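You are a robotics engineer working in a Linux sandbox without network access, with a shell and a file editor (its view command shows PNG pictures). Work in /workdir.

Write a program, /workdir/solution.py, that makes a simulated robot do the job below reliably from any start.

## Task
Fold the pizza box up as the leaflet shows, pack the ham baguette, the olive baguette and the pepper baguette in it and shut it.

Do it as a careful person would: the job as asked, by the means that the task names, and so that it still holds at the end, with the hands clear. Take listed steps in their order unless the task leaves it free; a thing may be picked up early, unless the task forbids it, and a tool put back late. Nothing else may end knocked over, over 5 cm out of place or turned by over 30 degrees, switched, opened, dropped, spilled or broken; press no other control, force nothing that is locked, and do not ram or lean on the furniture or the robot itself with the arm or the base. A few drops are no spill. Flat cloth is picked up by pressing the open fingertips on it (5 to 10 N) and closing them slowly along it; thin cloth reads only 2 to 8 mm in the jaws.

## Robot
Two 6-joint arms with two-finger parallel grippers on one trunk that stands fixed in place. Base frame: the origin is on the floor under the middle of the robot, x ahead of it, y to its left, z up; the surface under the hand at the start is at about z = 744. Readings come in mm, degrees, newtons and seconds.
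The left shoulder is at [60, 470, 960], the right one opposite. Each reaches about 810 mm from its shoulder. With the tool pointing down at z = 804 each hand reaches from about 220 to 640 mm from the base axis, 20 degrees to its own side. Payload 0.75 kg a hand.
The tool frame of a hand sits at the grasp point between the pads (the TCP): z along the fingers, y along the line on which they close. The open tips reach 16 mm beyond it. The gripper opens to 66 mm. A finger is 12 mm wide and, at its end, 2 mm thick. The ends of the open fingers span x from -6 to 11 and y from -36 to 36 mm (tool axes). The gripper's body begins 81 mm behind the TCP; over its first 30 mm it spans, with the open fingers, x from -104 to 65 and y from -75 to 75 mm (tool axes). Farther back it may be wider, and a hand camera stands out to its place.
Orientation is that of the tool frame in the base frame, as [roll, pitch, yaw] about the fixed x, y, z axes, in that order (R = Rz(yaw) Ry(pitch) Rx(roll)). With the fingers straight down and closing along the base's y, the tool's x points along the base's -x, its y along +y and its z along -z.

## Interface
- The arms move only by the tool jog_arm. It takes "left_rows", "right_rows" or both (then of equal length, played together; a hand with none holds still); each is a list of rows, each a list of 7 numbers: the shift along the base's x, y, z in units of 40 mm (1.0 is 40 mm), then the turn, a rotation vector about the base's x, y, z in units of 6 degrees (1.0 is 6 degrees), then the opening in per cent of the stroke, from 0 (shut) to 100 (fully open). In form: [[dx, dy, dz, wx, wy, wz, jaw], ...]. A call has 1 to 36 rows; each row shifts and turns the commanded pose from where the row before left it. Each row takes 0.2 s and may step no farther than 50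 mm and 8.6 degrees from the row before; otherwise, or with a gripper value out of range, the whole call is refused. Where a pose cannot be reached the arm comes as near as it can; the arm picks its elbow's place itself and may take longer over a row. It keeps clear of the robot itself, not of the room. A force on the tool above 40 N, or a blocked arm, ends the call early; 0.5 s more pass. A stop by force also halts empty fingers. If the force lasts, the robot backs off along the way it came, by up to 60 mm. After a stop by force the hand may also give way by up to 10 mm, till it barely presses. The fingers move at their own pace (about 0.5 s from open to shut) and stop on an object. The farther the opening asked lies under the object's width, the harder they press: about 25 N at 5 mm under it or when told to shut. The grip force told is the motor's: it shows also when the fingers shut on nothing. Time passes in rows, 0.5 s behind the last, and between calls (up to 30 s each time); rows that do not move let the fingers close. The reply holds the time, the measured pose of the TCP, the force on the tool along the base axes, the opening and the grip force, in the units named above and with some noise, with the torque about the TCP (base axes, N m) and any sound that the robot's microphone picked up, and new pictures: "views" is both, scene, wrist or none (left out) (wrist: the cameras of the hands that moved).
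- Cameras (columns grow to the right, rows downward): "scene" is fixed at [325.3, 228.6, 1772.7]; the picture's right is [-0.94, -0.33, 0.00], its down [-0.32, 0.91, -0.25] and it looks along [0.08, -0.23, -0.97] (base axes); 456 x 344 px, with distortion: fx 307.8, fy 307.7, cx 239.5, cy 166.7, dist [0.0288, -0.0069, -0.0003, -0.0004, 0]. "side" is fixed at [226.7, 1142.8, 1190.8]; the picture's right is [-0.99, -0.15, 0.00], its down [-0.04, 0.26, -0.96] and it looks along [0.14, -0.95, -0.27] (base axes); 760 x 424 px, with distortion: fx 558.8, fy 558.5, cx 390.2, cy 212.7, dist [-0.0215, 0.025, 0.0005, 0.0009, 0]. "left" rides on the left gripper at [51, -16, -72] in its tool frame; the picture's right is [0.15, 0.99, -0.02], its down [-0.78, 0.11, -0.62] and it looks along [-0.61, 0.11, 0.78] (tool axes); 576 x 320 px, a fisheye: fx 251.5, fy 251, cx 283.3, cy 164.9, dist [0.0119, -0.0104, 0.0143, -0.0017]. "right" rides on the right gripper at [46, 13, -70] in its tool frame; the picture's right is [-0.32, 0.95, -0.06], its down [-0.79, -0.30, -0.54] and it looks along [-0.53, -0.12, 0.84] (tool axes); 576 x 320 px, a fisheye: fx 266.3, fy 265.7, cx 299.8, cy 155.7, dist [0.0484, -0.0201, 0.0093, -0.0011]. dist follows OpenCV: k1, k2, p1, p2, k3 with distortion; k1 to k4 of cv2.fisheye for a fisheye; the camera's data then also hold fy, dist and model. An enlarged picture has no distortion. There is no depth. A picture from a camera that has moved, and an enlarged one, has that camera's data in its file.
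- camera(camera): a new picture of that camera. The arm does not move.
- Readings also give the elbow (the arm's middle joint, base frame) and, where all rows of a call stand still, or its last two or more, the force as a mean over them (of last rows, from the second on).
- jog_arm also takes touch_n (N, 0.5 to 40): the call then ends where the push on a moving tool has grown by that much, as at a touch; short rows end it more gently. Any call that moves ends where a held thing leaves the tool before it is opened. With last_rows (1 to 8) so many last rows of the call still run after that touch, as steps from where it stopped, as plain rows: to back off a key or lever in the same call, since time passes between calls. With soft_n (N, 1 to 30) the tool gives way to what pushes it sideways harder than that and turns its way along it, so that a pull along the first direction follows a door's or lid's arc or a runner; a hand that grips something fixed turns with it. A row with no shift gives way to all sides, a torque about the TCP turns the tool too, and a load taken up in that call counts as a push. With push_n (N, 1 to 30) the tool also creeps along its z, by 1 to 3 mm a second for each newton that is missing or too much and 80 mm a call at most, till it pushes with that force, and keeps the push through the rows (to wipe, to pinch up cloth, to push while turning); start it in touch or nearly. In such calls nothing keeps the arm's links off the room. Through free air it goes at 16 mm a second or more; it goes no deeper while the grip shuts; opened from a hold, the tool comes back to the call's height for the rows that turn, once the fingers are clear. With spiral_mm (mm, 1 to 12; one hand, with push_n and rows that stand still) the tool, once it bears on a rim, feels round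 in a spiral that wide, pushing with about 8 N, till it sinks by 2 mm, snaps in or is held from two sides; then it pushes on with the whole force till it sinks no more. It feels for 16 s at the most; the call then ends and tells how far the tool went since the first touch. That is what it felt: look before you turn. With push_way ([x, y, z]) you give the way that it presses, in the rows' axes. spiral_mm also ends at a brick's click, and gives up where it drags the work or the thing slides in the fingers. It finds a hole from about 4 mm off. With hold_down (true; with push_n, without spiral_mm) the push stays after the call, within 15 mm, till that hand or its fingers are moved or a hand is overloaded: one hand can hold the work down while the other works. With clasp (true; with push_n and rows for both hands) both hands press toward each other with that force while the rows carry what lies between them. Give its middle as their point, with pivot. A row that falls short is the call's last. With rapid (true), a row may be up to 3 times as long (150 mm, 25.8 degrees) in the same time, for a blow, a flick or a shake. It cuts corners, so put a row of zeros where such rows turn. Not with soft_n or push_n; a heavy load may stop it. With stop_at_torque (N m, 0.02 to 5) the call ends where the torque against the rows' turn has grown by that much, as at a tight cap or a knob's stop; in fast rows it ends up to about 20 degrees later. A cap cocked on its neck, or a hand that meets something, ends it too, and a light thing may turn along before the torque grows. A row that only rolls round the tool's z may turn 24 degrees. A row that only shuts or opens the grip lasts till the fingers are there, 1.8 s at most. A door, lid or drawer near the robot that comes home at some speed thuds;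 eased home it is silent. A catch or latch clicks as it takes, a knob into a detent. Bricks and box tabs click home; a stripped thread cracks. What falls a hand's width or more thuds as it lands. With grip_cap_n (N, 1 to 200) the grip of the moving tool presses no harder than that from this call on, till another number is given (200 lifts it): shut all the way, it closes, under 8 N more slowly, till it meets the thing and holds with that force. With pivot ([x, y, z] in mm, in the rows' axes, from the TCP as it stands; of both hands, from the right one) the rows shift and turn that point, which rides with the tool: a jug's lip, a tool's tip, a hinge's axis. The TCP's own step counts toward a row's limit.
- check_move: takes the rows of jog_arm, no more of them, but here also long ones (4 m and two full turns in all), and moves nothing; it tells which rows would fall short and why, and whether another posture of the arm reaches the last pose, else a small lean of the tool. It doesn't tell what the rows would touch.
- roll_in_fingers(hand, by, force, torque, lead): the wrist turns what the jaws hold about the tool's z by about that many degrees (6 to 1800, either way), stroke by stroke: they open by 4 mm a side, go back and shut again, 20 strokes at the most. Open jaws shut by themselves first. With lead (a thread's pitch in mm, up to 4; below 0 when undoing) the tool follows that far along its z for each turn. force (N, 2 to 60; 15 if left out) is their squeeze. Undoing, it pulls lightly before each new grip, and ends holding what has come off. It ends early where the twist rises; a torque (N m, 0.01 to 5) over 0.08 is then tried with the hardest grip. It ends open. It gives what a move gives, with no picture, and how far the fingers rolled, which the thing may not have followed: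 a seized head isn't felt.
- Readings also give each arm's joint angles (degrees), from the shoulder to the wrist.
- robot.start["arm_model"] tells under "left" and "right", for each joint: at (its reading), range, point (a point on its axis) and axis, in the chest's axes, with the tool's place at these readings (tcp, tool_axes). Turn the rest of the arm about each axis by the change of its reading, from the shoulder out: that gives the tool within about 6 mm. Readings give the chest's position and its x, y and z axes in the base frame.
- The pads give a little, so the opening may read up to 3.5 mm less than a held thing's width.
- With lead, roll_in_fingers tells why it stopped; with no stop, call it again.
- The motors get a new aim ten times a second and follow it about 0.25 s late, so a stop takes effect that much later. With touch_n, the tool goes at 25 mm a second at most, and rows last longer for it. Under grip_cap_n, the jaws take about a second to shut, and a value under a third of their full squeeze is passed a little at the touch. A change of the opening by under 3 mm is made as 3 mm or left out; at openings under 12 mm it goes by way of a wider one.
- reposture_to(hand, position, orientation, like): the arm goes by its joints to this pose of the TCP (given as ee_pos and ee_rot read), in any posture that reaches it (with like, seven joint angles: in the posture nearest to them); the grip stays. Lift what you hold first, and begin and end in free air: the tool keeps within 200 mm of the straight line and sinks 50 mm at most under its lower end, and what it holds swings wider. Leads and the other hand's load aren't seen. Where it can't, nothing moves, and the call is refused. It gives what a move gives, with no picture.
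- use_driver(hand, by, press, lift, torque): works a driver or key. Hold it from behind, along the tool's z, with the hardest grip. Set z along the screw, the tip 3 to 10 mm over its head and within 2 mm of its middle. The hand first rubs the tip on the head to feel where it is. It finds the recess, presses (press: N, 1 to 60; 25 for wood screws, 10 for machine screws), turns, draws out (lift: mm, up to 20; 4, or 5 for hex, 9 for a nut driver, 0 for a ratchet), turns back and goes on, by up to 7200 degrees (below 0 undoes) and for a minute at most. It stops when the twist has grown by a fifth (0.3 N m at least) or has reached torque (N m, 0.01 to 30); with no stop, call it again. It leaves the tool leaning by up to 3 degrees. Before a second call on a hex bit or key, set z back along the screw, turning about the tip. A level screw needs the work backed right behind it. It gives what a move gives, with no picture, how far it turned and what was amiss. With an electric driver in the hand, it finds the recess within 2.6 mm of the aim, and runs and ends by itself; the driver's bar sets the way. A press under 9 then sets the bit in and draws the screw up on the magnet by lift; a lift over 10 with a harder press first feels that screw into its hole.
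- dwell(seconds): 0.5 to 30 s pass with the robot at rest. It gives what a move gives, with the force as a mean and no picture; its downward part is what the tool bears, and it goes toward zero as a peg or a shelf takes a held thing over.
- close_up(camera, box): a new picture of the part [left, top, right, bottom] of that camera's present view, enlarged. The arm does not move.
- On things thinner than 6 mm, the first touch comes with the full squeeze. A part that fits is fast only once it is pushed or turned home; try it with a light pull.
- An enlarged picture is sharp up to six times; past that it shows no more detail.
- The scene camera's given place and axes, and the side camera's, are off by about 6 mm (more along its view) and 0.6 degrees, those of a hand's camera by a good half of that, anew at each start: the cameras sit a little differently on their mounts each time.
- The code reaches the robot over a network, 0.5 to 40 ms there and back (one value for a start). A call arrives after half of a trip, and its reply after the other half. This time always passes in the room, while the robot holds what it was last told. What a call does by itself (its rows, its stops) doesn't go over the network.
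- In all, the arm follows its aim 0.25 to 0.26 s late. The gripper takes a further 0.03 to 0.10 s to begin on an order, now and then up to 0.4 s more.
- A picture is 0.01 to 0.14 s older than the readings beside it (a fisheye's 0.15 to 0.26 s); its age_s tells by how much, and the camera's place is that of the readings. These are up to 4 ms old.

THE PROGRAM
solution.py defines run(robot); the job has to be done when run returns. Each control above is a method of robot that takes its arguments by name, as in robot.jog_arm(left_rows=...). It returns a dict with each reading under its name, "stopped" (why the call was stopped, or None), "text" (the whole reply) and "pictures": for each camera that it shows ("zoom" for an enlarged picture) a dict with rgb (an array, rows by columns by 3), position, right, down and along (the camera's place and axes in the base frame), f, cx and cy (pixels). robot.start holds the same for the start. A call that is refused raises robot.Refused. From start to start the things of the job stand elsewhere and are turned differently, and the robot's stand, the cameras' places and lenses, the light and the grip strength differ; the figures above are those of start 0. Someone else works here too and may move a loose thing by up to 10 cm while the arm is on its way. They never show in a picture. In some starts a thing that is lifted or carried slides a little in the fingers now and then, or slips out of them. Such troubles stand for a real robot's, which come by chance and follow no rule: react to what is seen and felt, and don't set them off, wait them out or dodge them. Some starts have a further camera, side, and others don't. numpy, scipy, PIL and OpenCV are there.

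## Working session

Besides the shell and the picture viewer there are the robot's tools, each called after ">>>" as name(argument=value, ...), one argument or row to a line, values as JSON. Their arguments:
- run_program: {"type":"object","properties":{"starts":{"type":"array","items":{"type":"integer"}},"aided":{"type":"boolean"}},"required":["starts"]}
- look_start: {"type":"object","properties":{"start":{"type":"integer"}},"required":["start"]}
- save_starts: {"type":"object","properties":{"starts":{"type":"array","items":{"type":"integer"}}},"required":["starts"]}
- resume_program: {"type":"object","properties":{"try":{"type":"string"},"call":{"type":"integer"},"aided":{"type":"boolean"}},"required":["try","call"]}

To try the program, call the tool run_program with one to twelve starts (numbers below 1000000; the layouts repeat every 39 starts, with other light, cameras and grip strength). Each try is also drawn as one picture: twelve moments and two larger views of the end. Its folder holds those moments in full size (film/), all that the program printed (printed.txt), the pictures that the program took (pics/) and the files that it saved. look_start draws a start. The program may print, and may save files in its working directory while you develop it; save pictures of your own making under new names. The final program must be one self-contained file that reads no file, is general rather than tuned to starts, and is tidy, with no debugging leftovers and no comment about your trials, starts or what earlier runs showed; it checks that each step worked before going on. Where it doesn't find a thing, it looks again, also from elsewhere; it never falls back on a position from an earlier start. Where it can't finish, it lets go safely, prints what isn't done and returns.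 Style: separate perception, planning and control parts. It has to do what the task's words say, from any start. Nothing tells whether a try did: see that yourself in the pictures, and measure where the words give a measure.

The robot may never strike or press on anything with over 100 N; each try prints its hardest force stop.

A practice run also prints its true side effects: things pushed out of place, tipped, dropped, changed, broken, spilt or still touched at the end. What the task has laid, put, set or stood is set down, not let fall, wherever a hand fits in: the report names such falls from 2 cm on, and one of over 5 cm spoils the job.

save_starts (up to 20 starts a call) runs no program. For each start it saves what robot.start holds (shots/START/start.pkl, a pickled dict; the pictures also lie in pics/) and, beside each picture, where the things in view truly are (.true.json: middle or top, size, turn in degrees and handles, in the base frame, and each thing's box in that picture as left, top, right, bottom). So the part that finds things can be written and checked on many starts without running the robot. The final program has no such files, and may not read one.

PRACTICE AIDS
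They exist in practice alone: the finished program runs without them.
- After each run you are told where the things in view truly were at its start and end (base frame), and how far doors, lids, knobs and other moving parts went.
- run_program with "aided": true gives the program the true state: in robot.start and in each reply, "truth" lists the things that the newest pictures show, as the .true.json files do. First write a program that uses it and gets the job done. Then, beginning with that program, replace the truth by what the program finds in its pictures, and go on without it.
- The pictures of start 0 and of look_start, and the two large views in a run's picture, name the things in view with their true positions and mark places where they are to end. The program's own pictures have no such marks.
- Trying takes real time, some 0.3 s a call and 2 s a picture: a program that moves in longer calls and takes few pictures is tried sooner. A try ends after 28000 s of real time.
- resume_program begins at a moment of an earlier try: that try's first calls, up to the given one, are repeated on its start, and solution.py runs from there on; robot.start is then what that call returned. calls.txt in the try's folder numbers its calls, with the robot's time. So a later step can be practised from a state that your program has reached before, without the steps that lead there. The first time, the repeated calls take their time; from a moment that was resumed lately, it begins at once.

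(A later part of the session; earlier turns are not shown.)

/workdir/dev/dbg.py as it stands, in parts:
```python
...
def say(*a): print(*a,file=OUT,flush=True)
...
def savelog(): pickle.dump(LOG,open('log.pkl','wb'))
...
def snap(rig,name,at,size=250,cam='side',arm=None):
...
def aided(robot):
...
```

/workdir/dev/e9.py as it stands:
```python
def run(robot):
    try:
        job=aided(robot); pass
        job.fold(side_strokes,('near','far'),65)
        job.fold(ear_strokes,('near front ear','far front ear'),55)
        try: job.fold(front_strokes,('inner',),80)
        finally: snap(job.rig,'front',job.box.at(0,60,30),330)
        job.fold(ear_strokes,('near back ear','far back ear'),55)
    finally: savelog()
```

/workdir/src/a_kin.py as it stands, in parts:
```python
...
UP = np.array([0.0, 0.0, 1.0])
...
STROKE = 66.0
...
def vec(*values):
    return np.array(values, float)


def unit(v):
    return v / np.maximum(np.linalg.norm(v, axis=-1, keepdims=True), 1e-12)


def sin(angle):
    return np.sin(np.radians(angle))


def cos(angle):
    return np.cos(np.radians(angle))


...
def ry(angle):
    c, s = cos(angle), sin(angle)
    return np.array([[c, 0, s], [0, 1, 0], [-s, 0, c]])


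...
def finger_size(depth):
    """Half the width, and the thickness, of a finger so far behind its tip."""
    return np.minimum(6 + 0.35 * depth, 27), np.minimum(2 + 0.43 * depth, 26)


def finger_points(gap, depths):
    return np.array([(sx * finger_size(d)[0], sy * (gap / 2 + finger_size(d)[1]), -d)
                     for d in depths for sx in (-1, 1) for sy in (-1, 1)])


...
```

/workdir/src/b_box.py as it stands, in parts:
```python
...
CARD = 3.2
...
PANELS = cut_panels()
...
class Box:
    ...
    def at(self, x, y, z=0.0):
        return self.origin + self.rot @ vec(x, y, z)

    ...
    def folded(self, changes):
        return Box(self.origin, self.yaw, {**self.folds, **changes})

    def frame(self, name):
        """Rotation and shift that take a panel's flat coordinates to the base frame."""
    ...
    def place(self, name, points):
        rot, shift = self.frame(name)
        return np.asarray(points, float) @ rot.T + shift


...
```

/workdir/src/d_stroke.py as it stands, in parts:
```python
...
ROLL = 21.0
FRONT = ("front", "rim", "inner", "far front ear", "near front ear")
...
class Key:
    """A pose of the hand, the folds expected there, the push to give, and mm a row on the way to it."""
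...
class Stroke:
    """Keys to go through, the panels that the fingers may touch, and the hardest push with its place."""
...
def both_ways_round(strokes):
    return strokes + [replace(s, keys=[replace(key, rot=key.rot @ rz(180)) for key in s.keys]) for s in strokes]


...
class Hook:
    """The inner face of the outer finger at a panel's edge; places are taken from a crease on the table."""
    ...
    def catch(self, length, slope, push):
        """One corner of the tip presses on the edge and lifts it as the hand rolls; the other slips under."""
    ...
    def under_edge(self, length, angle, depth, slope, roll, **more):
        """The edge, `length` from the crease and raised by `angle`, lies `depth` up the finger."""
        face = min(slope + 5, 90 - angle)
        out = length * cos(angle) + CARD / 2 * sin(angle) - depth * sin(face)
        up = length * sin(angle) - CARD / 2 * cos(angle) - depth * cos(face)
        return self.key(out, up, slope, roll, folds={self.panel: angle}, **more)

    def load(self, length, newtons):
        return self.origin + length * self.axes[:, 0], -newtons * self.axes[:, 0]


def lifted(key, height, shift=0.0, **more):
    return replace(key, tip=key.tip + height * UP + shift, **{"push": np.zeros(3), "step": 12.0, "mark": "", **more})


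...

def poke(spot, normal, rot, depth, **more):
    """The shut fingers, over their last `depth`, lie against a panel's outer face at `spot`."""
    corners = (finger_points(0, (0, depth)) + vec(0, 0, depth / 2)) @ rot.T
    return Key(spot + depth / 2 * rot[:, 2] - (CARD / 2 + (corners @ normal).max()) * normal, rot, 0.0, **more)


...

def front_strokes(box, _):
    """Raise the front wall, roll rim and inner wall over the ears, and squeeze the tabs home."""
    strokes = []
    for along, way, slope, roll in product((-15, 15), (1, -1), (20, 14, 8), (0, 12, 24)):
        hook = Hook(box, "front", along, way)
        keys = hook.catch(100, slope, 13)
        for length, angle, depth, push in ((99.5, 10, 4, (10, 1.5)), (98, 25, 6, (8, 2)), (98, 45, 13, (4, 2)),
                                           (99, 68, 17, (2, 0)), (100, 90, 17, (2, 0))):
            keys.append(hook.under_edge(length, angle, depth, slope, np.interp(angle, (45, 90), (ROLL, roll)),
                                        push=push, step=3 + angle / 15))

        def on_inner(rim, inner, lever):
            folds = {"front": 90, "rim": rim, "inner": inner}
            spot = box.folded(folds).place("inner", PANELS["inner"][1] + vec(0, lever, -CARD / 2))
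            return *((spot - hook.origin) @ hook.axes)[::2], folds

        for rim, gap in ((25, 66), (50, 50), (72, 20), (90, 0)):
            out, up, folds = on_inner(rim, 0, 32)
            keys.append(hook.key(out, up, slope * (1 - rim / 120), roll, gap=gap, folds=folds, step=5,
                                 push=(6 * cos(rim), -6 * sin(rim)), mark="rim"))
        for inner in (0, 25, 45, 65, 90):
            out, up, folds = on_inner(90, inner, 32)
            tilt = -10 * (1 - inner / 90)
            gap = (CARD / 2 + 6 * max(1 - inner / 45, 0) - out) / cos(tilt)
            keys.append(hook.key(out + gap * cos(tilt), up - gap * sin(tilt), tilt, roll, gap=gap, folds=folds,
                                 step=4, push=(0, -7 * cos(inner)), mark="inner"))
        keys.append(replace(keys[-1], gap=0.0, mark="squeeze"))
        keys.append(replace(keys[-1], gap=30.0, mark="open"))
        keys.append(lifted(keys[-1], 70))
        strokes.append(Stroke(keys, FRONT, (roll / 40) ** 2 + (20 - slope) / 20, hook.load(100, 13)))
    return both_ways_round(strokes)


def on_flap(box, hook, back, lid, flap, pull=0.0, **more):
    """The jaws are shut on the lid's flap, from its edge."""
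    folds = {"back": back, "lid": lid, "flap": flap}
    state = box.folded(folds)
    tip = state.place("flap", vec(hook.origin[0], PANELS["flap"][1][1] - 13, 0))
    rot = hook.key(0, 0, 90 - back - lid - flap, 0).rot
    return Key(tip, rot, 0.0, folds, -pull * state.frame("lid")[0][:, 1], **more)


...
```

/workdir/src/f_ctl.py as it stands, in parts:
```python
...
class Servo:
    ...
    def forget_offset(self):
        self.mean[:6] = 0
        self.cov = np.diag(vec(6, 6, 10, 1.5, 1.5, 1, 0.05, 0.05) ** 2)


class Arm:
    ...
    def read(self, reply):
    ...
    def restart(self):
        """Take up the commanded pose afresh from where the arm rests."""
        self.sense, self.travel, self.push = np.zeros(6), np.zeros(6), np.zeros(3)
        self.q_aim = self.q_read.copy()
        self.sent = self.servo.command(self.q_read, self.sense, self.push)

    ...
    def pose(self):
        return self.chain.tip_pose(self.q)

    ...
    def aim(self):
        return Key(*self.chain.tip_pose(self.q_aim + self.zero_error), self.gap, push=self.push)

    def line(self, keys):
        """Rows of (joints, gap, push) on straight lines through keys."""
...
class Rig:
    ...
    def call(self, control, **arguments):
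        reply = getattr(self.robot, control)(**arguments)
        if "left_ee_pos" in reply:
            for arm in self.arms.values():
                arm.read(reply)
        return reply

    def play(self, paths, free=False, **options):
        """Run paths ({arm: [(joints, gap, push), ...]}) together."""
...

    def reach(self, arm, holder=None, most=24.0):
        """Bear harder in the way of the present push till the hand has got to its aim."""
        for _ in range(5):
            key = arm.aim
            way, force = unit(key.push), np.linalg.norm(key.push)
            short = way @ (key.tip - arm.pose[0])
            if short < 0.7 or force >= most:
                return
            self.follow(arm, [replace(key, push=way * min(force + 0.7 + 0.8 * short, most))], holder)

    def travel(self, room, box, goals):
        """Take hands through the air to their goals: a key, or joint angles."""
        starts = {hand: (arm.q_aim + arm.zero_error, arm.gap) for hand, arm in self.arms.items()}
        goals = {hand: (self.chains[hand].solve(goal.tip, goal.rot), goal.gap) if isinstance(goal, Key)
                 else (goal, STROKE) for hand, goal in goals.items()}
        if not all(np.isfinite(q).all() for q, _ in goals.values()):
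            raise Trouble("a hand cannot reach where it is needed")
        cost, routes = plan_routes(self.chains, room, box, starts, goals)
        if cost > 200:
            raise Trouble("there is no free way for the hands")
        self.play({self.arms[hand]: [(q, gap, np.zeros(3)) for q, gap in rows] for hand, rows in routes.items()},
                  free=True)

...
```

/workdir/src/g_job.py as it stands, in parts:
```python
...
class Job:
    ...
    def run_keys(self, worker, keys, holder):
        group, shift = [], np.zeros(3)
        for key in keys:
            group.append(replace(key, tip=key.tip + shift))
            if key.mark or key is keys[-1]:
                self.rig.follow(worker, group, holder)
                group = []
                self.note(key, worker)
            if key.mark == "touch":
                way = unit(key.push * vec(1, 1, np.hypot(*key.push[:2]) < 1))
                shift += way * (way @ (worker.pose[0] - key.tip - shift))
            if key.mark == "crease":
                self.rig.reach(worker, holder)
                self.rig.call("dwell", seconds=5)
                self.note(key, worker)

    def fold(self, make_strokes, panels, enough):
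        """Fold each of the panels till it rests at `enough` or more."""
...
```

```bash
cd /workdir && python3 - <<'E'
p='src/d_stroke.py'; s=open(p).read()
a=s.index('def poke('); b=s.index('def front_strokes')
s=s[:a]+'''def astride(normal, way, roll=0.0):
    """Tool axes for jaws that close along a panel's `normal` and point in its plane, `roll` off `way`."""
    return np.c_[np.cross(normal, way), normal, way] @ ry(roll)


def poke(spot, normal, rot, gap, depth, **more):
    """The outer finger, over its last `depth`, lies against a panel's outer face; its tip is beside `spot`."""
    corners = (finger_points(0, (0, depth)) * vec(1, 0.5, 1) - vec(0, 0.5, 0) * finger_size(depth)[1]) @ rot.T
    return Key(spot + gap / 2 * rot[:, 1] - (CARD / 2 + (corners @ normal).max()) * normal, rot, gap, **more)


def ear_strokes(box, ear):
    """Turn an ear in with the jaws, so that its side stays upright, then sweep it well past square."""
    side, crease, way, _ = PANELS[ear]
    box = box.folded({side: min(box.folds[side], 85)})
    down = -np.sign(crease[0]) * box.frame(side)[0][:, 0]
    strokes = []
    for roll, last in product((-30, -15, 0, 15, 30), (60, 80, 100)):
        def face(angle):
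            state = box.folded({ear: angle})
            return state.place(ear, crease + 32 * way), state.frame(ear)[0][:, 2]

        keys = [Key(face(angle)[0], astride(face(angle)[1], down, roll), 0.0, {ear: angle})
                for angle in np.linspace(box.folds[ear], last, 6)]
        rot, first = keys[-1].rot, replace(keys[0], gap=40.0)
        keys += [poke(*face(angle), rot, 10 + 32 * sin(angle - last), 22, folds={ear: angle}, step=5)
                 for angle in np.linspace(last, 135, 4)]
        keys[-1].mark = "crease"
        keys += [replace(keys[-2], gap=40.0), Key(face(80)[0], rot, 40.0, {ear: 80})]
        keys = [lifted(first, 45), first, *keys, lifted(keys[-1], 45)]
        strokes.append(Stroke(keys, (ear,), (roll / 45) ** 2, (face(90)[0], 2.5 * face(90)[1])))
    return both_ways_round(strokes)


'''+s[b:]
s=s.replace('''    corners = (finger_points(0, (0, depth)) * vec(1, 0.5, 1) - vec(0, 0.5, 0) * finger_size(depth)[1]) @ rot.T
''','''    corners = np.minimum(finger_points(0, (0, depth)), vec(99, 0, 99)) @ rot.T
''')
open(p,'w').write(s)
p='src/f_ctl.py'; s=open(p).read()
a=s.index('    def reach('); b=s.index('    def travel(')
s=s[:a]+'''    def reach(self, arm, most=24.0):
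        """Bear harder in the way of the present push till the hand has got to its aim."""
        q, key = arm.q_aim + arm.zero_error, arm.aim
        way, force = unit(key.push), np.linalg.norm(key.push)
        while force <= most and way @ (key.tip - arm.pose[0]) > 0.7:
            arm.q_aim = arm.q_read.copy()
            self.play({arm: [(q, key.gap, way * (force - 2))]})
            force += min(0.8 + 0.6 * way @ (key.tip - arm.pose[0]), 4)

'''+s[b:]
open(p,'w').write(s)
p='src/g_job.py'; s=open(p).read()
s=s.replace("self.rig.reach(worker, holder)","self.rig.reach(worker)")
open(p,'w').write(s)
E
./mk dev/e9.py && T=30 ./dry | cut -c1-100
```

```text
dry ok 84 calls 229 s
 plan near P=1 0.1s None
 plan far P=1 0.0s None
 plan near P=61 2.0s 1.5 [428. -77.] 3 left sc0.0 [-116.   36.] hold [50. 33.] [-0.   0.7]
 plan far P=61 3.8s 2.2 [ 368. -102.] 3 right sc0.5 [115. -36.] hold [-25. -33.] [ 0.5 -0.5]
 plan near P=1 0.7s 0.4 [428. -77.] 3 left sc0.0 [-116.   36.] hold [50. 33.] [0.  0.7]
 plan far P=1 0.0s None
 plan far P=1 0.0s None
 plan far P=319 4.7s 3.7 [ 380. -102.] -15 right sc0.0 [116. -36.] hold [0. 0.] [ 0.2 -0.6]
 plan far P=1 0.4s 1.8 [ 380. -102.] -15 right sc0.0 [116. -36.] hold [-25.   0.] [-0.  -0.5]
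 plan near front ear P=1 0.6s 0.0 [ 380. -102.] -15 left sc0.0 [-94. 125.] hold [-25. -66.] [-0.2  0
 plan far front ear P=1 0.0s None
 plan far front ear P=1 0.0s None
 plan far front ear P=468 2.2s 1.6 [368. -77.] -6 left sc0.1 [ 94. 125.] hold [  0. -66.] [-0.1  0.4
 plan far front ear P=1 0.4s 0.2 [368. -77.] -6 left sc0.1 [ 94. 125.] hold [  0. -66.] [-0.1  0.5]
 plan front P=1 0.4s 0.1 [368. -77.] -6 left sc0.0 [-14. 174.] hold [-25. -66.] [-0.1  0.7]
 plan near back ear P=1 0.2s 4.8 [368. -77.] -6 right sc0.0 [ -94. -125.] hold [0. 0.] [-0.1 -0.5]
 plan far back ear P=1 0.3s 2.0 [368. -77.] -6 right sc0.0 [  94. -125.] hold [0. 0.] [ 0.5 -0.1]
 plan near back ear P=1 0.2s 4.8 [368. -77.] -6 right sc0.0 [ -94. -125.] hold [0. 0.] [-0.1 -0.5]
 plan near back ear P=708 5.0s 3.8 [368.  23.] 3 right sc0.0 [ -94. -125.] hold [50.  0.] [0. 0.]
 plan near back ear P=1 0.8s 2.0 [368.  23.] 3 right sc0.0 [ -94. -125.] hold [50.  0.] [0. 0.]
```

>>> run_program(
  starts=[12],
  aided=true,
)

```text
start 12: the program crashed; ended at 209 s after 80 calls; force stops 0; side effects: order box is still touched; picture: runs/032_start12/film.png
truly, at the start (base frame, mm): pizza box middle [404.0, -52.0, 733.0], turned -177.0 degrees; ham baguette middle [377.0, 336.0, 745.0], turned 61.0 degrees; pizza box inside top [404.0, -53.0, 734.0], turned -177.0 degrees; olive baguette middle [536.0, 302.0, 745.0], turned -81.0 degrees; pepper baguette middle [449.0, 300.0, 745.0], turned -126.0 degrees; pizza box right side middle [289.0, -58.0, 733.0], turned to 0.0 degrees (shut 90.0, open 0.0); pizza box right front ear middle [281.0, 64.0, 733.0], turned to -0.0 degrees (shut 90.0, open 0.0); pizza box right back ear middle [296.0, -178.0, 733.0], turned to 0.0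 degrees (shut 90.0, open 0.0); baking tray middle [466.0, 314.0, 737.0], turned 85.0 degrees; pizza box front wall middle [397.0, 69.0, 733.0], turned to -0.0 degrees (shut 90.0, open 0.0); pizza box back wall middle [411.0, -172.0, 733.0], turned to -0.0 degrees (shut 90.0, open 0.0); pizza box wall top middle [395.0, 96.0, 733.0], turned to -0.0 degrees (shut 90.0, open 0.0); pizza box inner wall middle [394.0, 123.0, 733.0], turned to 0.0 degrees (shut 90.0, open 0.0); pizza box left side middle [519.0, -45.0, 733.0], turned to 0.0 degrees (shut 90.0, open 0.0); pizza box right lid wing middle [313.0, -297.0, 733.0], turned to 0.0 degrees (shut 90.0, open 0.0); pizza box left front ear middle [512.0, 78.0, 733.0], turned to -0.0 degrees (shut 90.0, open 0.0)
truly, at the end (base frame, mm): pizza box middle [356.0, -91.0, 733.0], turned -173.0 degrees; ham baguette middle [377.0, 336.0, 745.0], turned 61.0 degrees; pizza box inside top [356.0, -92.0, 734.0], turned -173.0 degrees; olive baguette middle [536.0, 302.0, 745.0], turned -81.0 degrees; pepper baguette middle [449.0, 300.0, 745.0], turned -126.0 degrees; pizza box inner wall middle [342.0, 28.0, 797.0], turned to 16.5 degrees (shut 90.0, open 0.0); pizza box back wall middle [369.0, -211.0, 733.0], turned to 0.0 degrees (shut 90.0, open 0.0); pizza box wall top middle [341.0, 37.0, 772.0], turned to 47.3 degrees (shut 90.0, open 0.0); pizza box right back ear middle [270.0, -221.0, 756.0], turned to -12.7 degrees (shut 90.0, open 0.0); pizza box right front ear middle [280.0, -2.0, 759.0], turned to 82.3 degrees (shut 90.0, open 0.0); pizza box front wall middle [343.0, 22.0, 750.0], turned to 47.7 degrees (shut 90.0, open 0.0); pizza box right side middle [263.0, -101.0, 757.0], turned to 84.8 degrees (shut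 90.0, open 0.0); pizza box left front ear middle [407.0, 10.0, 757.0], turned to 87.2 degrees (shut 90.0, open 0.0); pizza box left side middle [446.0, -80.0, 757.0], turned to 90.1 degrees (shut 90.0, open 0.0); pizza box left back ear middle [476.0, -192.0, 757.0], turned to -38.8 degrees (shut 90.0, open 0.0); pizza box lid middle [382.0, -325.0, 733.0], turned to -0.1 degrees (shut 90.0, open 0.0)
truly, parts that move: pizza box right side turns from 90 (shut) to 0 (open) degrees: 0 at the start, 0 to 147.1 on the way, 84.8 at the end; pizza box right front ear turns from 90 (shut) to 0 (open) degrees: -0 at the start, -29 to 131.4 on the way, 82.3 at the end; pizza box right back ear turns from 90 (shut) to 0 (open) degrees: 0 at the start, -28.9 to 0 on the way, -12.7 at the end; pizza box front wall turns from 90 (shut) to 0 (open) degrees: -0 at the start, -0 to 91.1 on the way, 47.7 at the end; pizza box back wall turns from 90 (shut) to 0 (open) degrees: -0 at the start, -0 to 0.1 on the way, 0 at the end; pizza box wall top turns from 90 (shut) to 0 (open) degrees: -0 at the start, -0 to 83.9 on the way, 47.3 at the end; pizza box inner wall turns from 90 (shut) to 0 (open) degrees: 0 at the start, 0 to 35.4 on the way, 16.5 at the end; pizza box left side turns from 90 (shut) to 0 (open) degrees: 0 at the start, 0 to 159.2 on the way, 90.1 at the end
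Traceback (most recent call last):
  File "solution.py", line 1138, in run
    try: job.fold(front_strokes,('inner',),80)
         ~~~~~~~~^^^^^^^^^^^^^^^^^^^^^^^^^^^^^
  File "solution.py", line 1031, in fold
    raise Trouble(f"the {left[0]} panel does not stay folded")
<run_path>.Trouble: the inner panel does not stay folded
```

```bash
cd /workdir && ./last 1 700 | grep -v "^ plan\|touch\|rolled"
```

```text
runs/032_start12
15 caught t35 box=432,-73,2 | -0 1 2 w66 g0 p18
16 crease t41 Rs=143 Rfe=-17 Rbe=-17 | -4 -3 3 w26 g1 p14
23 crease t51 Rs=146 Rfe=-28 Rbe=-28 | -3 -2 1 w26 g0 p21
24 end t54 Rs=86 Rfe=-13 Rbe=-13 | -1 -1 1 w26 g0 p0
34 caught t85 | 1 0 1 w66 g6 p18
35 crease t90 box=353,-100,1 Ls=136 Lfe=-3 Lbe=-3 | 6 0 7 w26 g0 p14
40 crease t99 Ls=159 Lfe=-73 Lbe=-73 | -2 1 -4 w26 g0 p21
41 end t102 Ls=93 Lfe=-39 Lbe=-39 | -0 -0 0 w26 g0 p0
46 crease t118 box=355,-97,1 Rfe=131 | -1 2 -1 w36 g0 p0
47 crease t124 | -1 2 -1 w36 g0 p0
48 end t127 Rs=81 Rfe=76 | -1 1 1 w39 g0 p0
57 crease t162 box=353,-93,7 Ls=85 Lfe=130 | -0 2 -1 w41 g0 p0
58 crease t168 | -0 1 -1 w41 g0 p0
59 end t171 Ls=82 Lfe=75 | 1 -1 1 w41 g0 p0
67 caught t188 | -1 2 1 w66 g4 p13
68 rim t194 box=356,-91,6 Rs=79 Rfe=89 Lfe=89 fw=87 wt=26 iw=7 | -0 -0 -1 w65 g1 p6
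69 rim t195 Rfe=97 Lfe=95 fw=91 wt=38 iw=12 | -0 -1 2 w50 g0 p6
70 rim t197 box=356,-91,7 Rs=81 wt=48 iw=27 | -0 -2 1 w20 g0 p6
71 rim t198 Rs=84 Ls=84 Rfe=88 Lfe=88 fw=82 wt=65 iw=35 | -1 -2 1 w0 g26 p6
72 inner t200 Rfe=82 Lfe=82 fw=42 wt=73 | -1 1 -4 w48 g1 p7
73 inner t201 Rfe=89 Lfe=89 fw=48 wt=81 iw=34 | -1 -3 10 w41 g1 p6
74 inner t202 Rs=89 Ls=90 Rfe=96 Lfe=94 fw=53 wt=84 | -1 -7 20 w33 g4 p5
75 inner t204 Rfe=110 Lfe=108 fw=56 | -1 -9 28 w24 g4 p3
76 inner t205 Rfe=118 Lfe=116 fw=59 | -0 -17 34 w12 g9 p0
77 squeeze t206 Rfe=108 Lfe=105 fw=58 | -0 -17 34 w0 g26 p0
78 open t207 Rfe=95 Lfe=88 fw=54 | 0 -16 34 w30 g0 p0
79 end t209 Rs=85 Rfe=82 fw=48 wt=48 iw=16 | 0 -1 0 w30 g0 p0
80 front box 356,-91,7 Rs=84.8 Ls=90.1 Rfe=82.3 Lfe=87.2 Rbe=-12.7 Lbe=-38.8 fw=47.8 wt=47.3 iw=16.5
    try: job.fold(front_strokes,('inner',),80)
         ~~~~~~~~^^^^^^^^^^^^^^^^^^^^^^^^^^^^^
  File "solution.py", line 1031, in fold
    raise Trouble(f"the {left[0]} panel does not stay folded")
<run_path>.Trouble: the inner panel does not stay folded
```

```bash
cd /workdir && python3 - <<'E'
p='src/d_stroke.py'; s=open(p).read()
a=s.index('def front_strokes'); b=s.index('def on_flap')
s=s[:a]+'''def front_strokes(box, _):
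    """Catch the far edge of the front wall's strip and raise it."""
    strokes = []
    for along, way, slope in product((-15, 15), (1, -1), (20, 14, 8)):
        hook = Hook(box, "front", along, way)
        keys = hook.catch(100, slope, 13)
        for length, angle, depth, push in ((99.5, 10, 4, (10, 1.5)), (98, 25, 6, (8, 2)), (98, 45, 13, (4, 2)),
                                           (99, 68, 17, (2, 0)), (100, 92, 17, (2, 0)), (100, 72, 14, (0, 0)),
                                           (101, 50, 10, (0, 0)), (108, 45, 0, (0, 0))):
            keys.append(hook.under_edge(length, angle, depth, slope, ROLL, push=push, step=3 + angle / 15))
        keys.append(lifted(keys[-1], 30))
        strokes.append(Stroke(keys, FRONT, (20 - slope) / 20, hook.load(100, 13)))
    return both_ways_round(strokes)


def roll_strokes(box, _):
    """Roll rim and inner wall over the ears with one finger, the other behind the wall; squeeze the tabs home."""
    rest = vec(*(box.folds[name] for name in FRONT[:3]))
    upright = vec(90, max(rest[1], 20), rest[2])
    strokes = []
    for along, slope, roll in product((-15, 15), (36, 28, 20), (-24, -12, 0, 12, 24)):
        def on_inner(angles, room, tilt=slope, force=6.0, **more):
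            folds = dict(zip(FRONT, angles))
            state = box.folded(folds)
            spot, normal = state.place("inner", PANELS["inner"][1] + vec(along, 30, 0)), state.frame("inner")[0][:, 2]
            rot = astride(vec(0, -cos(tilt), sin(tilt)), vec(0, -sin(tilt), -cos(tilt)), roll)
            corners = np.maximum(finger_points(0, (0, 18)), vec(-99, 0, -99)) @ rot.T
            tip = spot - (CARD / 2 + (corners @ normal).max()) * normal
            gap = min((PANELS["front"][1][1] + CARD / 2 + room - tip[1]) / cos(tilt), STROKE)
            return Key(tip - gap / 2 * rot[:, 1], rot, gap, folds, force * normal, 5, **more)

        first = on_inner(rest, 200, force=0)
        keys = [lifted(first, 45, vec(0, 12, 0)), lifted(first, 0, vec(0, 12, 0)), first,
                on_inner((rest + upright) / 2, 200, force=2), on_inner(upright, 200, force=4, mark="up")]
        keys += [on_inner(angles, room, mark="rim") for angles, room in (((90, 52, 17), 14), ((90, 68, 22), 1))]
        keys += [on_inner((90, rim, inner), 0, part * slope, force, mark="inner")
                 for rim, inner, part, force in ((80, 35, 0.7, 9), (88, 50, 0.35, 7), (90, 70, 0, 4), (90, 90, 0, 0))]
        keys += [replace(keys[-1], gap=0.0, mark="squeeze"), replace(keys[-1], gap=30.0, mark="open")]
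        keys.append(lifted(keys[-1], 70))
        strokes.append(Stroke(keys, FRONT, (roll / 36) ** 2 + (slope < 25) / 2, (vec(along, 96, 0), vec(0, -8, 0))))
    return both_ways_round(strokes)


'''+s[b:]
open(p,'w').write(s)
E
cat > dev/e13.py <<'E'
def run(robot):
    try:
        job=aided(robot)
        job.fold(front_strokes,('front',),35)
        try: job.fold(roll_strokes,('inner',),80)
        finally: snap(job.rig,'front',job.box.at(0,60,30),330)
        job.fold(ear_strokes,('near back ear','far back ear'),55)
    finally: savelog()
E
RES=032:59 ./mk dev/e13.py && T=30 ./dry | cut -c1-100
```

```text
dry ok 98 calls 86 s
 plan front P=1 0.5s 0.3 [352. -95.] 7 left sc0.3 [ 16. 173.] hold [ 25. -66.] [0.  0.5]
 plan front P=1 0.3s 0.0 [352. -95.] 7 left sc0.0 [ 15. 141.] hold [ 25. -66.] [0.  0.5]
 plan near back ear P=1 0.2s 2.7 [352. -95.] 7 right sc0.0 [-101. -124.] hold [25. 33.] [ 0.  -0.3]
 plan far back ear P=1 0.2s 2.9 [352. -95.] 7 right sc0.0 [ 114. -118.] hold [ 0. 33.] [ 0.  -0.3]
 plan far back ear P=1 0.2s 2.9 [352. -95.] 7 right sc0.0 [ 114. -118.] hold [ 0. 33.] [ 0.  -0.3]
```

>>> resume_program(
  try="032_start12",
  call=59,
  aided=true,
)

```text
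start 12: the program crashed; ended at 219 s after 25 calls; force stops 0; side effects: order box is still touched; picture: runs/033_start12/film.png
truly, at the start (base frame, mm): pizza box middle [404.0, -52.0, 733.0], turned -177.0 degrees; ham baguette middle [377.0, 336.0, 745.0], turned 61.0 degrees; pizza box inside top [404.0, -53.0, 734.0], turned -177.0 degrees; olive baguette middle [536.0, 302.0, 745.0], turned -81.0 degrees; pepper baguette middle [449.0, 300.0, 745.0], turned -126.0 degrees; pizza box right side middle [289.0, -58.0, 733.0], turned to 0.0 degrees (shut 90.0, open 0.0); pizza box right front ear middle [281.0, 64.0, 733.0], turned to -0.0 degrees (shut 90.0, open 0.0); pizza box right back ear middle [296.0, -178.0, 733.0], turned to 0.0 degrees (shut 90.0, open 0.0); baking tray middle [466.0, 314.0, 737.0], turned 85.0 degrees; pizza box front wall middle [397.0, 69.0, 733.0], turned to -0.0 degrees (shut 90.0, open 0.0); pizza box back wall middle [411.0, -172.0, 733.0], turned to -0.0 degrees (shut 90.0, open 0.0); pizza box wall top middle [395.0, 96.0, 733.0], turned to -0.0 degrees (shut 90.0, open 0.0); pizza box inner wall middle [394.0, 123.0, 733.0], turned to 0.0 degrees (shut 90.0, open 0.0); pizza box left side middle [519.0, -45.0, 733.0], turned to 0.0 degrees (shut 90.0, open 0.0); pizza box right lid wing middle [313.0, -297.0, 733.0], turned to 0.0 degrees (shut 90.0, open 0.0); pizza box left front ear middle [512.0, 78.0, 733.0], turned to -0.0 degrees (shut 90.0, open 0.0)
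truly, at the end (base frame, mm): pizza box middle [358.0, -90.0, 733.0], turned -174.0 degrees; ham baguette middle [377.0, 336.0, 745.0], turned 61.0 degrees; pizza box inside top [358.0, -92.0, 734.0], turned -174.0 degrees; olive baguette middle [536.0, 302.0, 745.0], turned -81.0 degrees; pepper baguette middle [449.0, 300.0, 745.0], turned -126.0 degrees; pizza box inner wall middle [346.0, 19.0, 791.0], turned to 62.0 degrees (shut 90.0, open 0.0); pizza box back wall middle [370.0, -210.0, 733.0], turned to 0.0 degrees (shut 90.0, open 0.0); pizza box wall top middle [345.0, 37.0, 773.0], turned to 29.1 degrees (shut 90.0, open 0.0); pizza box right back ear middle [272.0, -219.0, 756.0], turned to -12.7 degrees (shut 90.0, open 0.0); pizza box front wall middle [346.0, 21.0, 751.0], turned to 51.1 degrees (shut 90.0, open 0.0); pizza box right front ear middle [284.0, -1.0, 758.0], turned to 84.3 degrees (shut 90.0, open 0.0); pizza box right side middle [265.0, -100.0, 757.0], turned to 86.2 degrees (shut 90.0, open 0.0); pizza box left front ear middle [411.0, 12.0, 758.0], turned to 85.6 degrees (shut 90.0, open 0.0); pizza box left back ear middle [478.0, -192.0, 756.0], turned to -38.8 degrees (shut 90.0, open 0.0); pizza box left side middle [450.0, -80.0, 757.0], turned to 87.9 degrees (shut 90.0, open 0.0); pizza box lid middle [382.0, -325.0, 733.0], turned to -0.0 degrees (shut 90.0, open 0.0)
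truly, parts that move: pizza box right side turns from 90 (shut) to 0 (open) degrees: 0 at the start, 0 to 147.1 on the way, 86.2 at the end; pizza box right front ear turns from 90 (shut) to 0 (open) degrees: -0 at the start, -29 to 131.4 on the way, 84.3 at the end; pizza box right back ear turns from 90 (shut) to 0 (open) degrees: 0 at the start, -28.9 to 0 on the way, -12.7 at the end; pizza box front wall turns from 90 (shut) to 0 (open) degrees: -0 at the start, -0 to 92.9 on the way, 51.1 at the end; pizza box back wall turns from 90 (shut) to 0 (open) degrees: -0 at the start, -0 to 0.1 on the way, 0 at the end; pizza box wall top turns from 90 (shut) to 0 (open) degrees: -0 at the start, -0 to 58 on the way, 29.1 at the end; pizza box inner wall turns from 90 (shut) to 0 (open) degrees: 0 at the start, 0 to 121.2 on the way, 62 at the end; pizza box left side turns from 90 (shut) to 0 (open) degrees: 0 at the start, 0 to 159.2 on the way, 87.9 at the end
Traceback (most recent call last):
  File "solution.py", line 1148, in run
    try: job.fold(roll_strokes,('inner',),80)
         ~~~~~~~~^^^^^^^^^^^^^^^^^^^^^^^^^^^^
  File "solution.py", line 1041, in fold
    raise Trouble(f"the {left[0]} panel does not stay folded")
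<run_path>.Trouble: the inner panel does not stay folded
```

```bash
cd /workdir && ./last 1 700 | grep -v "^ plan\|touch\|rolled"
```

```text
runs/033_start12
67 caught t185 | -1 1 -1 w65 g4 p13
69 end t194 Rs=79 fw=36 wt=10 | 2 -1 1 w64 g0 p0
74 up t207 box=357,-88,6 Rfe=93 Lfe=92 fw=91 wt=19 iw=6 | 0 1 -2 w63 g0 p4
75 rim t209 Rfe=106 Lfe=111 fw=93 wt=54 iw=15 | 0 3 -3 w59 g0 p6
76 rim t210 Rs=82 Lfe=107 iw=28 | 2 1 3 w49 g2 p6
77 inner t211 box=357,-89,6 Rfe=104 Lfe=104 wt=37 iw=60 | 3 1 10 w42 g4 p9
78 inner t213 Rfe=100 Lfe=100 fw=91 wt=23 iw=85 | 3 -1 17 w35 g15 p7
79 inner t214 box=358,-90,6 Rs=86 Ls=86 Rfe=92 Lfe=92 wt=52 iw=102 | 5 1 3 w22 g5 p4
80 inner t216 Rfe=90 Lfe=90 wt=57 iw=119 | 5 2 5 w10 g8 p0
81 squeeze t216 iw=121 | 5 3 6 w8 g26 p0
82 open t218 fw=88 wt=47 iw=102 | 4 -1 7 w31 g0 p0
83 end t219 Rfe=84 Lfe=86 fw=51 wt=29 iw=62 | 4 1 1 w30 g0 p0
84 front box 358,-90,6 Rs=86.2 Ls=87.9 Rfe=84.3 Lfe=85.6 Rbe=-12.7 Lbe=-38.8 fw=51.1 wt=29.1 iw=62
    try: job.fold(roll_strokes,('inner',),80)
         ~~~~~~~~^^^^^^^^^^^^^^^^^^^^^^^^^^^^
  File "solution.py", line 1041, in fold
    raise Trouble(f"the {left[0]} panel does not stay folded")
<run_path>.Trouble: the inner panel does not stay folded
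```

```bash
cd /workdir && python3 - <<'E'
p='src/d_stroke.py'; s=open(p).read()
s=s.replace("def on_inner(angles, room, tilt=slope, force=6.0, **more):","def on_inner(angles, lever, room, force, tilt=slope, **more):").replace("vec(along, 30, 0)","vec(along, lever, 0)")
a=s.index("        first = on_inner(rest"); b=s.index("        keys.append(lifted(keys[-1], 70))\n        strokes.append(Stroke(keys, FRONT, (roll / 36)")
s=s[:a]+'''        first = on_inner(rest, 28, 200, 0)
        keys = [lifted(first, 45, vec(0, 12, 0)), lifted(first, 0, vec(0, 12, 0)), first,
                on_inner((rest + upright) / 2, 26, 200, 2), on_inner(upright, 20, 200, 4, mark="up"),
                on_inner((90, 52, 10), 14, 14, 8, mark="rim"), on_inner((87, 72, 10), 11, 4, 12, mark="rim"),
                on_inner((85, 88, 6), 11, 3.5, 16, mark="crease")]
        keys += [on_inner((front, 90, inner), 28, (90 - front) / 2, force, part * slope, mark="inner")
                 for front, inner, part, force in ((87, 8, 0.8, 10), (88, 30, 0.6, 10), (89, 50, 0.35, 7),
                                                   (90, 70, 0, 4), (90, 90, 0, 0))]
        keys += [replace(keys[-1], gap=0.0, mark="squeeze"), replace(keys[-1], gap=0.0, push=-20 * UP, mark="down"),
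                 replace(keys[-1], gap=30.0, mark="open")]
'''+s[b:]
open(p,'w').write(s)
E
RES=033:69 ./mk dev/e13.py && T=30 ./dry | cut -c1-100 | head -2
```

```text
dry ok 103 calls 81 s
 plan front P=1 0.4s 0.1 [353. -92.] 7 left sc0.1 [-15. 208.] hold [-25. -66.] [-0.   0.7]
```

>>> resume_program(
  try="033_start12",
  call=69,
  aided=true,
)

```text
start 12: the program crashed; ended at 223 s after 18 calls; force stops 0; side effects: order box is still touched; order box front is still touched; order box inner is still touched; picture: runs/034_start12/film.png
truly, at the start (base frame, mm): pizza box middle [404.0, -52.0, 733.0], turned -177.0 degrees; ham baguette middle [377.0, 336.0, 745.0], turned 61.0 degrees; pizza box inside top [404.0, -53.0, 734.0], turned -177.0 degrees; olive baguette middle [536.0, 302.0, 745.0], turned -81.0 degrees; pepper baguette middle [449.0, 300.0, 745.0], turned -126.0 degrees; pizza box right side middle [289.0, -58.0, 733.0], turned to 0.0 degrees (shut 90.0, open 0.0); pizza box right front ear middle [281.0, 64.0, 733.0], turned to -0.0 degrees (shut 90.0, open 0.0); pizza box right back ear middle [296.0, -178.0, 733.0], turned to 0.0 degrees (shut 90.0, open 0.0); baking tray middle [466.0, 314.0, 737.0], turned 85.0 degrees; pizza box front wall middle [397.0, 69.0, 733.0], turned to -0.0 degrees (shut 90.0, open 0.0); pizza box back wall middle [411.0, -172.0, 733.0], turned to -0.0 degrees (shut 90.0, open 0.0); pizza box wall top middle [395.0, 96.0, 733.0], turned to -0.0 degrees (shut 90.0, open 0.0); pizza box inner wall middle [394.0, 123.0, 733.0], turned to 0.0 degrees (shut 90.0, open 0.0); pizza box left side middle [519.0, -45.0, 733.0], turned to 0.0 degrees (shut 90.0, open 0.0); pizza box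 right lid wing middle [313.0, -297.0, 733.0], turned to 0.0 degrees (shut 90.0, open 0.0); pizza box left front ear middle [512.0, 78.0, 733.0], turned to -0.0 degrees (shut 90.0, open 0.0)
truly, at the end (base frame, mm): pizza box middle [357.0, -89.0, 733.0], turned -174.0 degrees; ham baguette middle [377.0, 336.0, 745.0], turned 61.0 degrees; pizza box inside top [357.0, -91.0, 734.0], turned -174.0 degrees; olive baguette middle [536.0, 302.0, 745.0], turned -81.0 degrees; pepper baguette middle [449.0, 300.0, 745.0], turned -126.0 degrees; pizza box wall top middle [347.0, 3.0, 780.0], turned to 98.0 degrees (shut 90.0, open 0.0); pizza box inner wall middle [349.0, -16.0, 762.0], turned to 39.0 degrees (shut 90.0, open 0.0); pizza box front wall middle [346.0, 6.0, 757.0], turned to 90.5 degrees (shut 90.0, open 0.0); pizza box right front ear middle [285.0, -3.0, 756.0], turned to 90.0 degrees (shut 90.0, open 0.0); pizza box back wall middle [370.0, -209.0, 733.0], turned to 0.0 degrees (shut 90.0, open 0.0); pizza box left front ear middle [408.0, 10.0, 756.0], turned to 90.0 degrees (shut 90.0, open 0.0); pizza box right back ear middle [274.0, -219.0, 757.0], turned to -12.7 degrees (shut 90.0, open 0.0); pizza box right side middle [266.0, -99.0, 757.0], turned to 91.5 degrees (shut 90.0, open 0.0); pizza box left side middle [447.0, -79.0, 757.0], turned to 91.6 degrees (shut 90.0, open 0.0); pizza box left back ear middle [476.0, -191.0, 757.0], turned to -39.0 degrees (shut 90.0, open 0.0); pizza box lid middle [383.0, -324.0, 733.0], turned to -0.0 degrees (shut 90.0, open 0.0)
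truly, parts that move: pizza box right side turns from 90 (shut) to 0 (open) degrees: 0 at the start, 0 to 91.5 on the way, 91.5 at the end; pizza box right front ear turns from 90 (shut) to 0 (open) degrees: -0 at the start, -0 to 110.1 on the way, 90 at the end; pizza box right back ear turns from 90 (shut) to 0 (open) degrees: 0 at the start, -12.7 to 0 on the way, -12.7 at the end; pizza box front wall turns from 90 (shut) to 0 (open) degrees: -0 at the start, -0 to 93.2 on the way, 90.5 at the end; pizza box back wall turns from 90 (shut) to 0 (open) degrees: -0 at the start, -0 to 0.1 on the way, 0 at the end; pizza box wall top turns from 90 (shut) to 0 (open) degrees: -0 at the start, -0 to 98 on the way, 98 at the end; pizza box inner wall turns from 90 (shut) to 0 (open) degrees: 0 at the start, 0 to 39 on the way, 39 at the end; pizza box left side turns from 90 (shut) to 0 (open) degrees: 0 at the start, 0 to 91.6 on the way, 91.6 at the end
Traceback (most recent call last):
  File "solution.py", line 1151, in run
    try: job.fold(roll_strokes,('inner',),80)
         ~~~~~~~~^^^^^^^^^^^^^^^^^^^^^^^^^^^^
  File "solution.py", line 1041, in fold
    self.perform(self.plan([make_strokes(self.box.at_origin(), panel) for panel in left]))
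    ~~~~~~~~~~~~^^^^^^^^^^^^^^^^^^^^^^^^^^^^^^^^^^^^^^^^^^^^^^^^^^^^^^^^^^^^^^^^^^^^^^^^^^
  File "solution.py", line 1017, in perform
    self.run_keys(worker, in_base_frame(plan.stroke.keys[1:], self.box), holder)
    ~~~~~~~~~~~~~^^^^^^^^^^^^^^^^^^^^^^^^^^^^^^^^^^^^^^^^^^^^^^^^^^^^^^^^^^^^^^^
  File "solution.py", line 1024, in run_keys
    self.rig.follow(worker, group, holder)
    ~~~~~~~~~~~~~~~^^^^^^^^^^^^^^^^^^^^^^^
  File "solution.py", line 925, in follow
    self.play(paths, **options)
    ~~~~~~~~~^^^^^^^^^^^^^^^^^^
  File "solution.py", line 912, in play
    raise Trouble(f"a move was stopped: {reply['stopped'] or 'out of reach'}")
<run_path>.Trouble: a move was stopped: stopped in row 2 (left hand): the held thing left the tool; the commanded pose is now the measured one
```

```bash
cd /workdir && ./last 1 700 | grep -v "^ plan\|touch\|rolled"
```

```text
runs/034_start12
74 up t207 box=357,-89,6 Rs=78 Ls=82 Rfe=93 Lfe=92 Rbe=-13 Lbe=-39 fw=91 wt=18 iw=5 | 0 1 -1 w63 g0 p4
75 rim t208 Rfe=106 Lfe=116 fw=93 wt=49 iw=10 | 1 2 -2 w40 g0 p8
76 rim t209 Rs=82 Lfe=108 wt=63 iw=8 | 1 1 -0 w25 g2 p12
77 crease t210 Rfe=108 | 1 0 3 w24 g2 p16
83 crease t219 Rs=86 Ls=86 Rfe=110 Lfe=110 fw=91 wt=77 | 1 1 -1 w25 g4 p21
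84 inner t221 iw=14 | 4 3 2 w41 g0 p10
85 inner t222 Rs=90 Ls=90 Rfe=107 Lfe=105 wt=80 iw=19 | 4 1 8 w38 g1 p10
 # 86 ['stopped in row 2 (left hand): the held thing left the tool; the commanded pose is now the measured one']
87 front box 357,-89,6 Rs=91.5 Ls=91.6 Rfe=90 Lfe=90 Rbe=-12.7 Lbe=-39 fw=90.5 wt=98 iw=39
    self.play(paths, **options)
    ~~~~~~~~~^^^^^^^^^^^^^^^^^^
  File "solution.py", line 912, in play
    raise Trouble(f"a move was stopped: {reply['stopped'] or 'out of reach'}")
<run_path>.Trouble: a move was stopped: stopped in row 2 (left hand): the held thing left the tool; the commanded pose is now the measured one
```

```bash
cd /workdir && cat > /tmp/a.py <<'E'
import pickle,numpy as np
np.set_printoptions(precision=1,suppress=True,linewidth=170)
L=pickle.load(open('/workdir/runs/034_start12/log.pkl','rb'))
for i in (85,86,87):
    e=L[i-1]
    for h in('left','right'):
        s=e['st'][h]; print(i,h,e.get('time'),e.get(h+'_ee_pos'),e.get(h+'_grip_width'),'cmd',s['sent'][0]+s['mean'][:3],'mean',s['mean'])
print(np.array(L[85]['kw']['left_rows'])*[40,40,40,6,6,6,.66])
print(L[85]['text'][:1500].split('truth')[0][-400:])
E
./py /tmp/a.py; cat > dev/e14.py <<'E'
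def run(robot):
    try:
        job=aided(robot); rig=job.rig; L,R=rig.arms.values()
        for a in (L,R):
            say(a.name,a.read_pose[0],a.force); a.servo.forget_offset(); a.restart(); a.sent=a.read_pose; a.gap=a.width
        rig.call('dwell',seconds=2)
        for a in (L,R): say(a.name,a.read_pose[0],a.force)
        L.gap=50
        for d in ([0,0,60],[30,30,20],[-50,10,30],[20,-50,-40],[-20,20,-20],[40,0,30]):
            rig.play({a:a.line([lifted(a.aim,0,vec(*d))]) for a in (L,R)},free=True); say(L.servo.mean,R.servo.mean)
    finally: savelog()
E
RES=034:86 ./mk dev/e14.py && T=30 ./dry | head -1
```

```text
85 left 221.5 [342.5, -4.7, 790.7] 38.0 cmd [338.7  -3.7 776.4] mean [-0.2  0.7 -2.  -0.1  0.3  0.   0.1  0. ]
85 right 221.5 [357.6, -172.4, 759.6] 65.0 cmd [ 350.7 -180.   745. ] mean [-0.2 -0.4 -3.3  0.5  0.  -0.1  0.1  0. ]
86 left 223.2 [339.1, -4.7, 776.5] 29.7 cmd [337.5  -6.3 776.5] mean [-0.2  0.7 -2.  -0.1  0.3  0.   0.1  0. ]
86 right 223.2 [357.5, -172.4, 760.0] 65.0 cmd [ 350.8 -180.3  744.8] mean [-0.2 -0.4 -3.3  0.5  0.  -0.1  0.1  0. ]
87 left None None None cmd [343.4 -10.6 794.4] mean [0.  0.  0.  0.  0.  0.  0.1 0. ]
87 right None None None cmd [ 362.3 -169.7  769.2] mean [0.  0.  0.  0.  0.  0.  0.1 0. ]
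[[-0.6 -1.3  0.1  4.1  0.8 -0.4 32.5]
 [-0.6 -1.3 -0.   4.1  0.8 -0.4 28.9]]
22.0, 89.9, 39.7, -148.4]
right_elbow: [253.0, -370.0, 1175.0]
left joints allow a turn about the tool's z of: [220.0, -120.0]
right joints allow a turn about the tool's z of: [320.0, -20.0]
chest position: [-0.2, -0.2, 960.0]
chest axes: [[1.0, 0.0, 0.0001], [0.0, 1.0, 0.0], [-0.0001, 0.0, 1.0]]
stopped in row 2 (left hand): the held thing left the tool; the commanded pose is now the measured one
dry ok 93 calls 10 s
```

>>> resume_program(
  try="034_start12",
  call=86,
  aided=true,
)

```text
start 12: the program ran to its end; ended at 235 s after 7 calls; force stops 0; side effects: none; picture: runs/035_start12/film.png
truly, at the start (base frame, mm): pizza box middle [404.0, -52.0, 733.0], turned -177.0 degrees; ham baguette middle [377.0, 336.0, 745.0], turned 61.0 degrees; pizza box inside top [404.0, -53.0, 734.0], turned -177.0 degrees; olive baguette middle [536.0, 302.0, 745.0], turned -81.0 degrees; pepper baguette middle [449.0, 300.0, 745.0], turned -126.0 degrees; pizza box right side middle [289.0, -58.0, 733.0], turned to 0.0 degrees (shut 90.0, open 0.0); pizza box right front ear middle [281.0, 64.0, 733.0], turned to -0.0 degrees (shut 90.0, open 0.0); pizza box right back ear middle [296.0, -178.0, 733.0], turned to 0.0 degrees (shut 90.0, open 0.0); baking tray middle [466.0, 314.0, 737.0], turned 85.0 degrees; pizza box front wall middle [397.0, 69.0, 733.0], turned to -0.0 degrees (shut 90.0, open 0.0); pizza box back wall middle [411.0, -172.0, 733.0], turned to -0.0 degrees (shut 90.0, open 0.0); pizza box wall top middle [395.0, 96.0, 733.0], turned to -0.0 degrees (shut 90.0, open 0.0); pizza box inner wall middle [394.0, 123.0, 733.0], turned to 0.0 degrees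 (shut 90.0, open 0.0); pizza box left side middle [519.0, -45.0, 733.0], turned to 0.0 degrees (shut 90.0, open 0.0); pizza box right lid wing middle [313.0, -297.0, 733.0], turned to 0.0 degrees (shut 90.0, open 0.0); pizza box left front ear middle [512.0, 78.0, 733.0], turned to -0.0 degrees (shut 90.0, open 0.0)
truly, at the end (base frame, mm): pizza box middle [359.0, -100.0, 733.0], turned -174.0 degrees; ham baguette middle [377.0, 336.0, 745.0], turned 61.0 degrees; pizza box inside top [359.0, -102.0, 734.0], turned -174.0 degrees; olive baguette middle [536.0, 302.0, 745.0], turned -81.0 degrees; pepper baguette middle [449.0, 300.0, 745.0], turned -126.0 degrees; pizza box inner wall middle [347.0, 10.0, 796.0], turned to 19.0 degrees (shut 90.0, open 0.0); pizza box wall top middle [346.0, 25.0, 774.0], turned to 54.5 degrees (shut 90.0, open 0.0); pizza box front wall middle [347.0, 11.0, 752.0], turned to 52.0 degrees (shut 90.0, open 0.0); pizza box left front ear middle [410.0, 0.0, 756.0], turned to 88.3 degrees (shut 90.0, open 0.0); pizza box back wall middle [372.0, -220.0, 733.0], turned to 0.0 degrees (shut 90.0, open 0.0); pizza box right front ear middle [285.0, -11.0, 758.0], turned to 84.5 degrees (shut 90.0, open 0.0); pizza box right side middle [267.0, -110.0, 757.0], turned to 86.3 degrees (shut 90.0, open 0.0); pizza box right back ear middle [274.0, -229.0, 756.0], turned to -12.7 degrees (shut 90.0, open 0.0); pizza box left side middle [450.0, -90.0, 757.0], turned to 91.2 degrees (shut 90.0, open 0.0); pizza box left back ear middle [479.0, -202.0, 757.0], turned to -38.9 degrees (shut 90.0, open 0.0); pizza box lid middle [385.0, -335.0, 733.0], turned to -0.0 degrees (shut 90.0, open 0.0)
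truly, parts that move: pizza box right side turns from 90 (shut) to 0 (open) degrees: 0 at the start, 0 to 91.5 on the way, 86.3 at the end; pizza box right front ear turns from 90 (shut) to 0 (open) degrees: -0 at the start, -0 to 110.1 on the way, 84.5 at the end; pizza box right back ear turns from 90 (shut) to 0 (open) degrees: 0 at the start, -12.7 to 0 on the way, -12.7 at the end; pizza box front wall turns from 90 (shut) to 0 (open) degrees: -0 at the start, -0 to 93.2 on the way, 52 at the end; pizza box back wall turns from 90 (shut) to 0 (open) degrees: -0 at the start, -0 to -0 on the way, 0 at the end; pizza box wall top turns from 90 (shut) to 0 (open) degrees: -0 at the start, -0 to 98 on the way, 54.5 at the end; pizza box inner wall turns from 90 (shut) to 0 (open) degrees: 0 at the start, 0 to 39.6 on the way, 19 at the end; pizza box left side turns from 90 (shut) to 0 (open) degrees: 0 at the start, 0 to 91.6 on the way, 91.2 at the end
```

```bash
cd /workdir && ./last 1 700
```

```text
runs/035_start12
left [339. -4.7 776.3] [0. 0.6 0.6]
right [ 357.4 -172.4 760. ] [-1.3 -1.9 4.1]
left [338.9 -4.6 776.3] [-1.2 1.9 1.2]
right [ 357.4 -172.3 760.1] [0.6 0.2 2.9]
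[ 2.7 -4.1 12.7 1.2 -0.8 0.3 0.1 0. ] [ 3. 1.1 4.7 0.5 -0.5 -0.6 0.1 0. ]
[ 3.8 -3.4 13.5 1.2 -0.8 0.3 0.1 0. ] [ 2.2 1.7 5. 0.6 -0.3 -0.6 0.1 0. ]
[ 4.1 -3.6 13.7 1.3 -0.8 0.5 0.1 0. ] [ 2.7 1.8 5.5 0.7 -0.4 -0.5 0.1 0. ]
[ 3.8 -3.4 13.5 1.3 -0.8 0.5 0.1 0. ] [ 2.9 1.6 5.8 0.6 -0.4 -0.4 0.1 0. ]
[ 3.6 -3.8 13.9 1.3 -0.8 0.5 0.1 0. ] [ 2.9 1.8 5.9 0.6 -0.3 -0.5 0.1 0.1]
[ 3.7 -3.9 13.9 1.3 -0.7 0.5 0. 0. ] [ 2.9 1.6 5.9 0.6 -0.4 -0.5 0.1 0.1]
```

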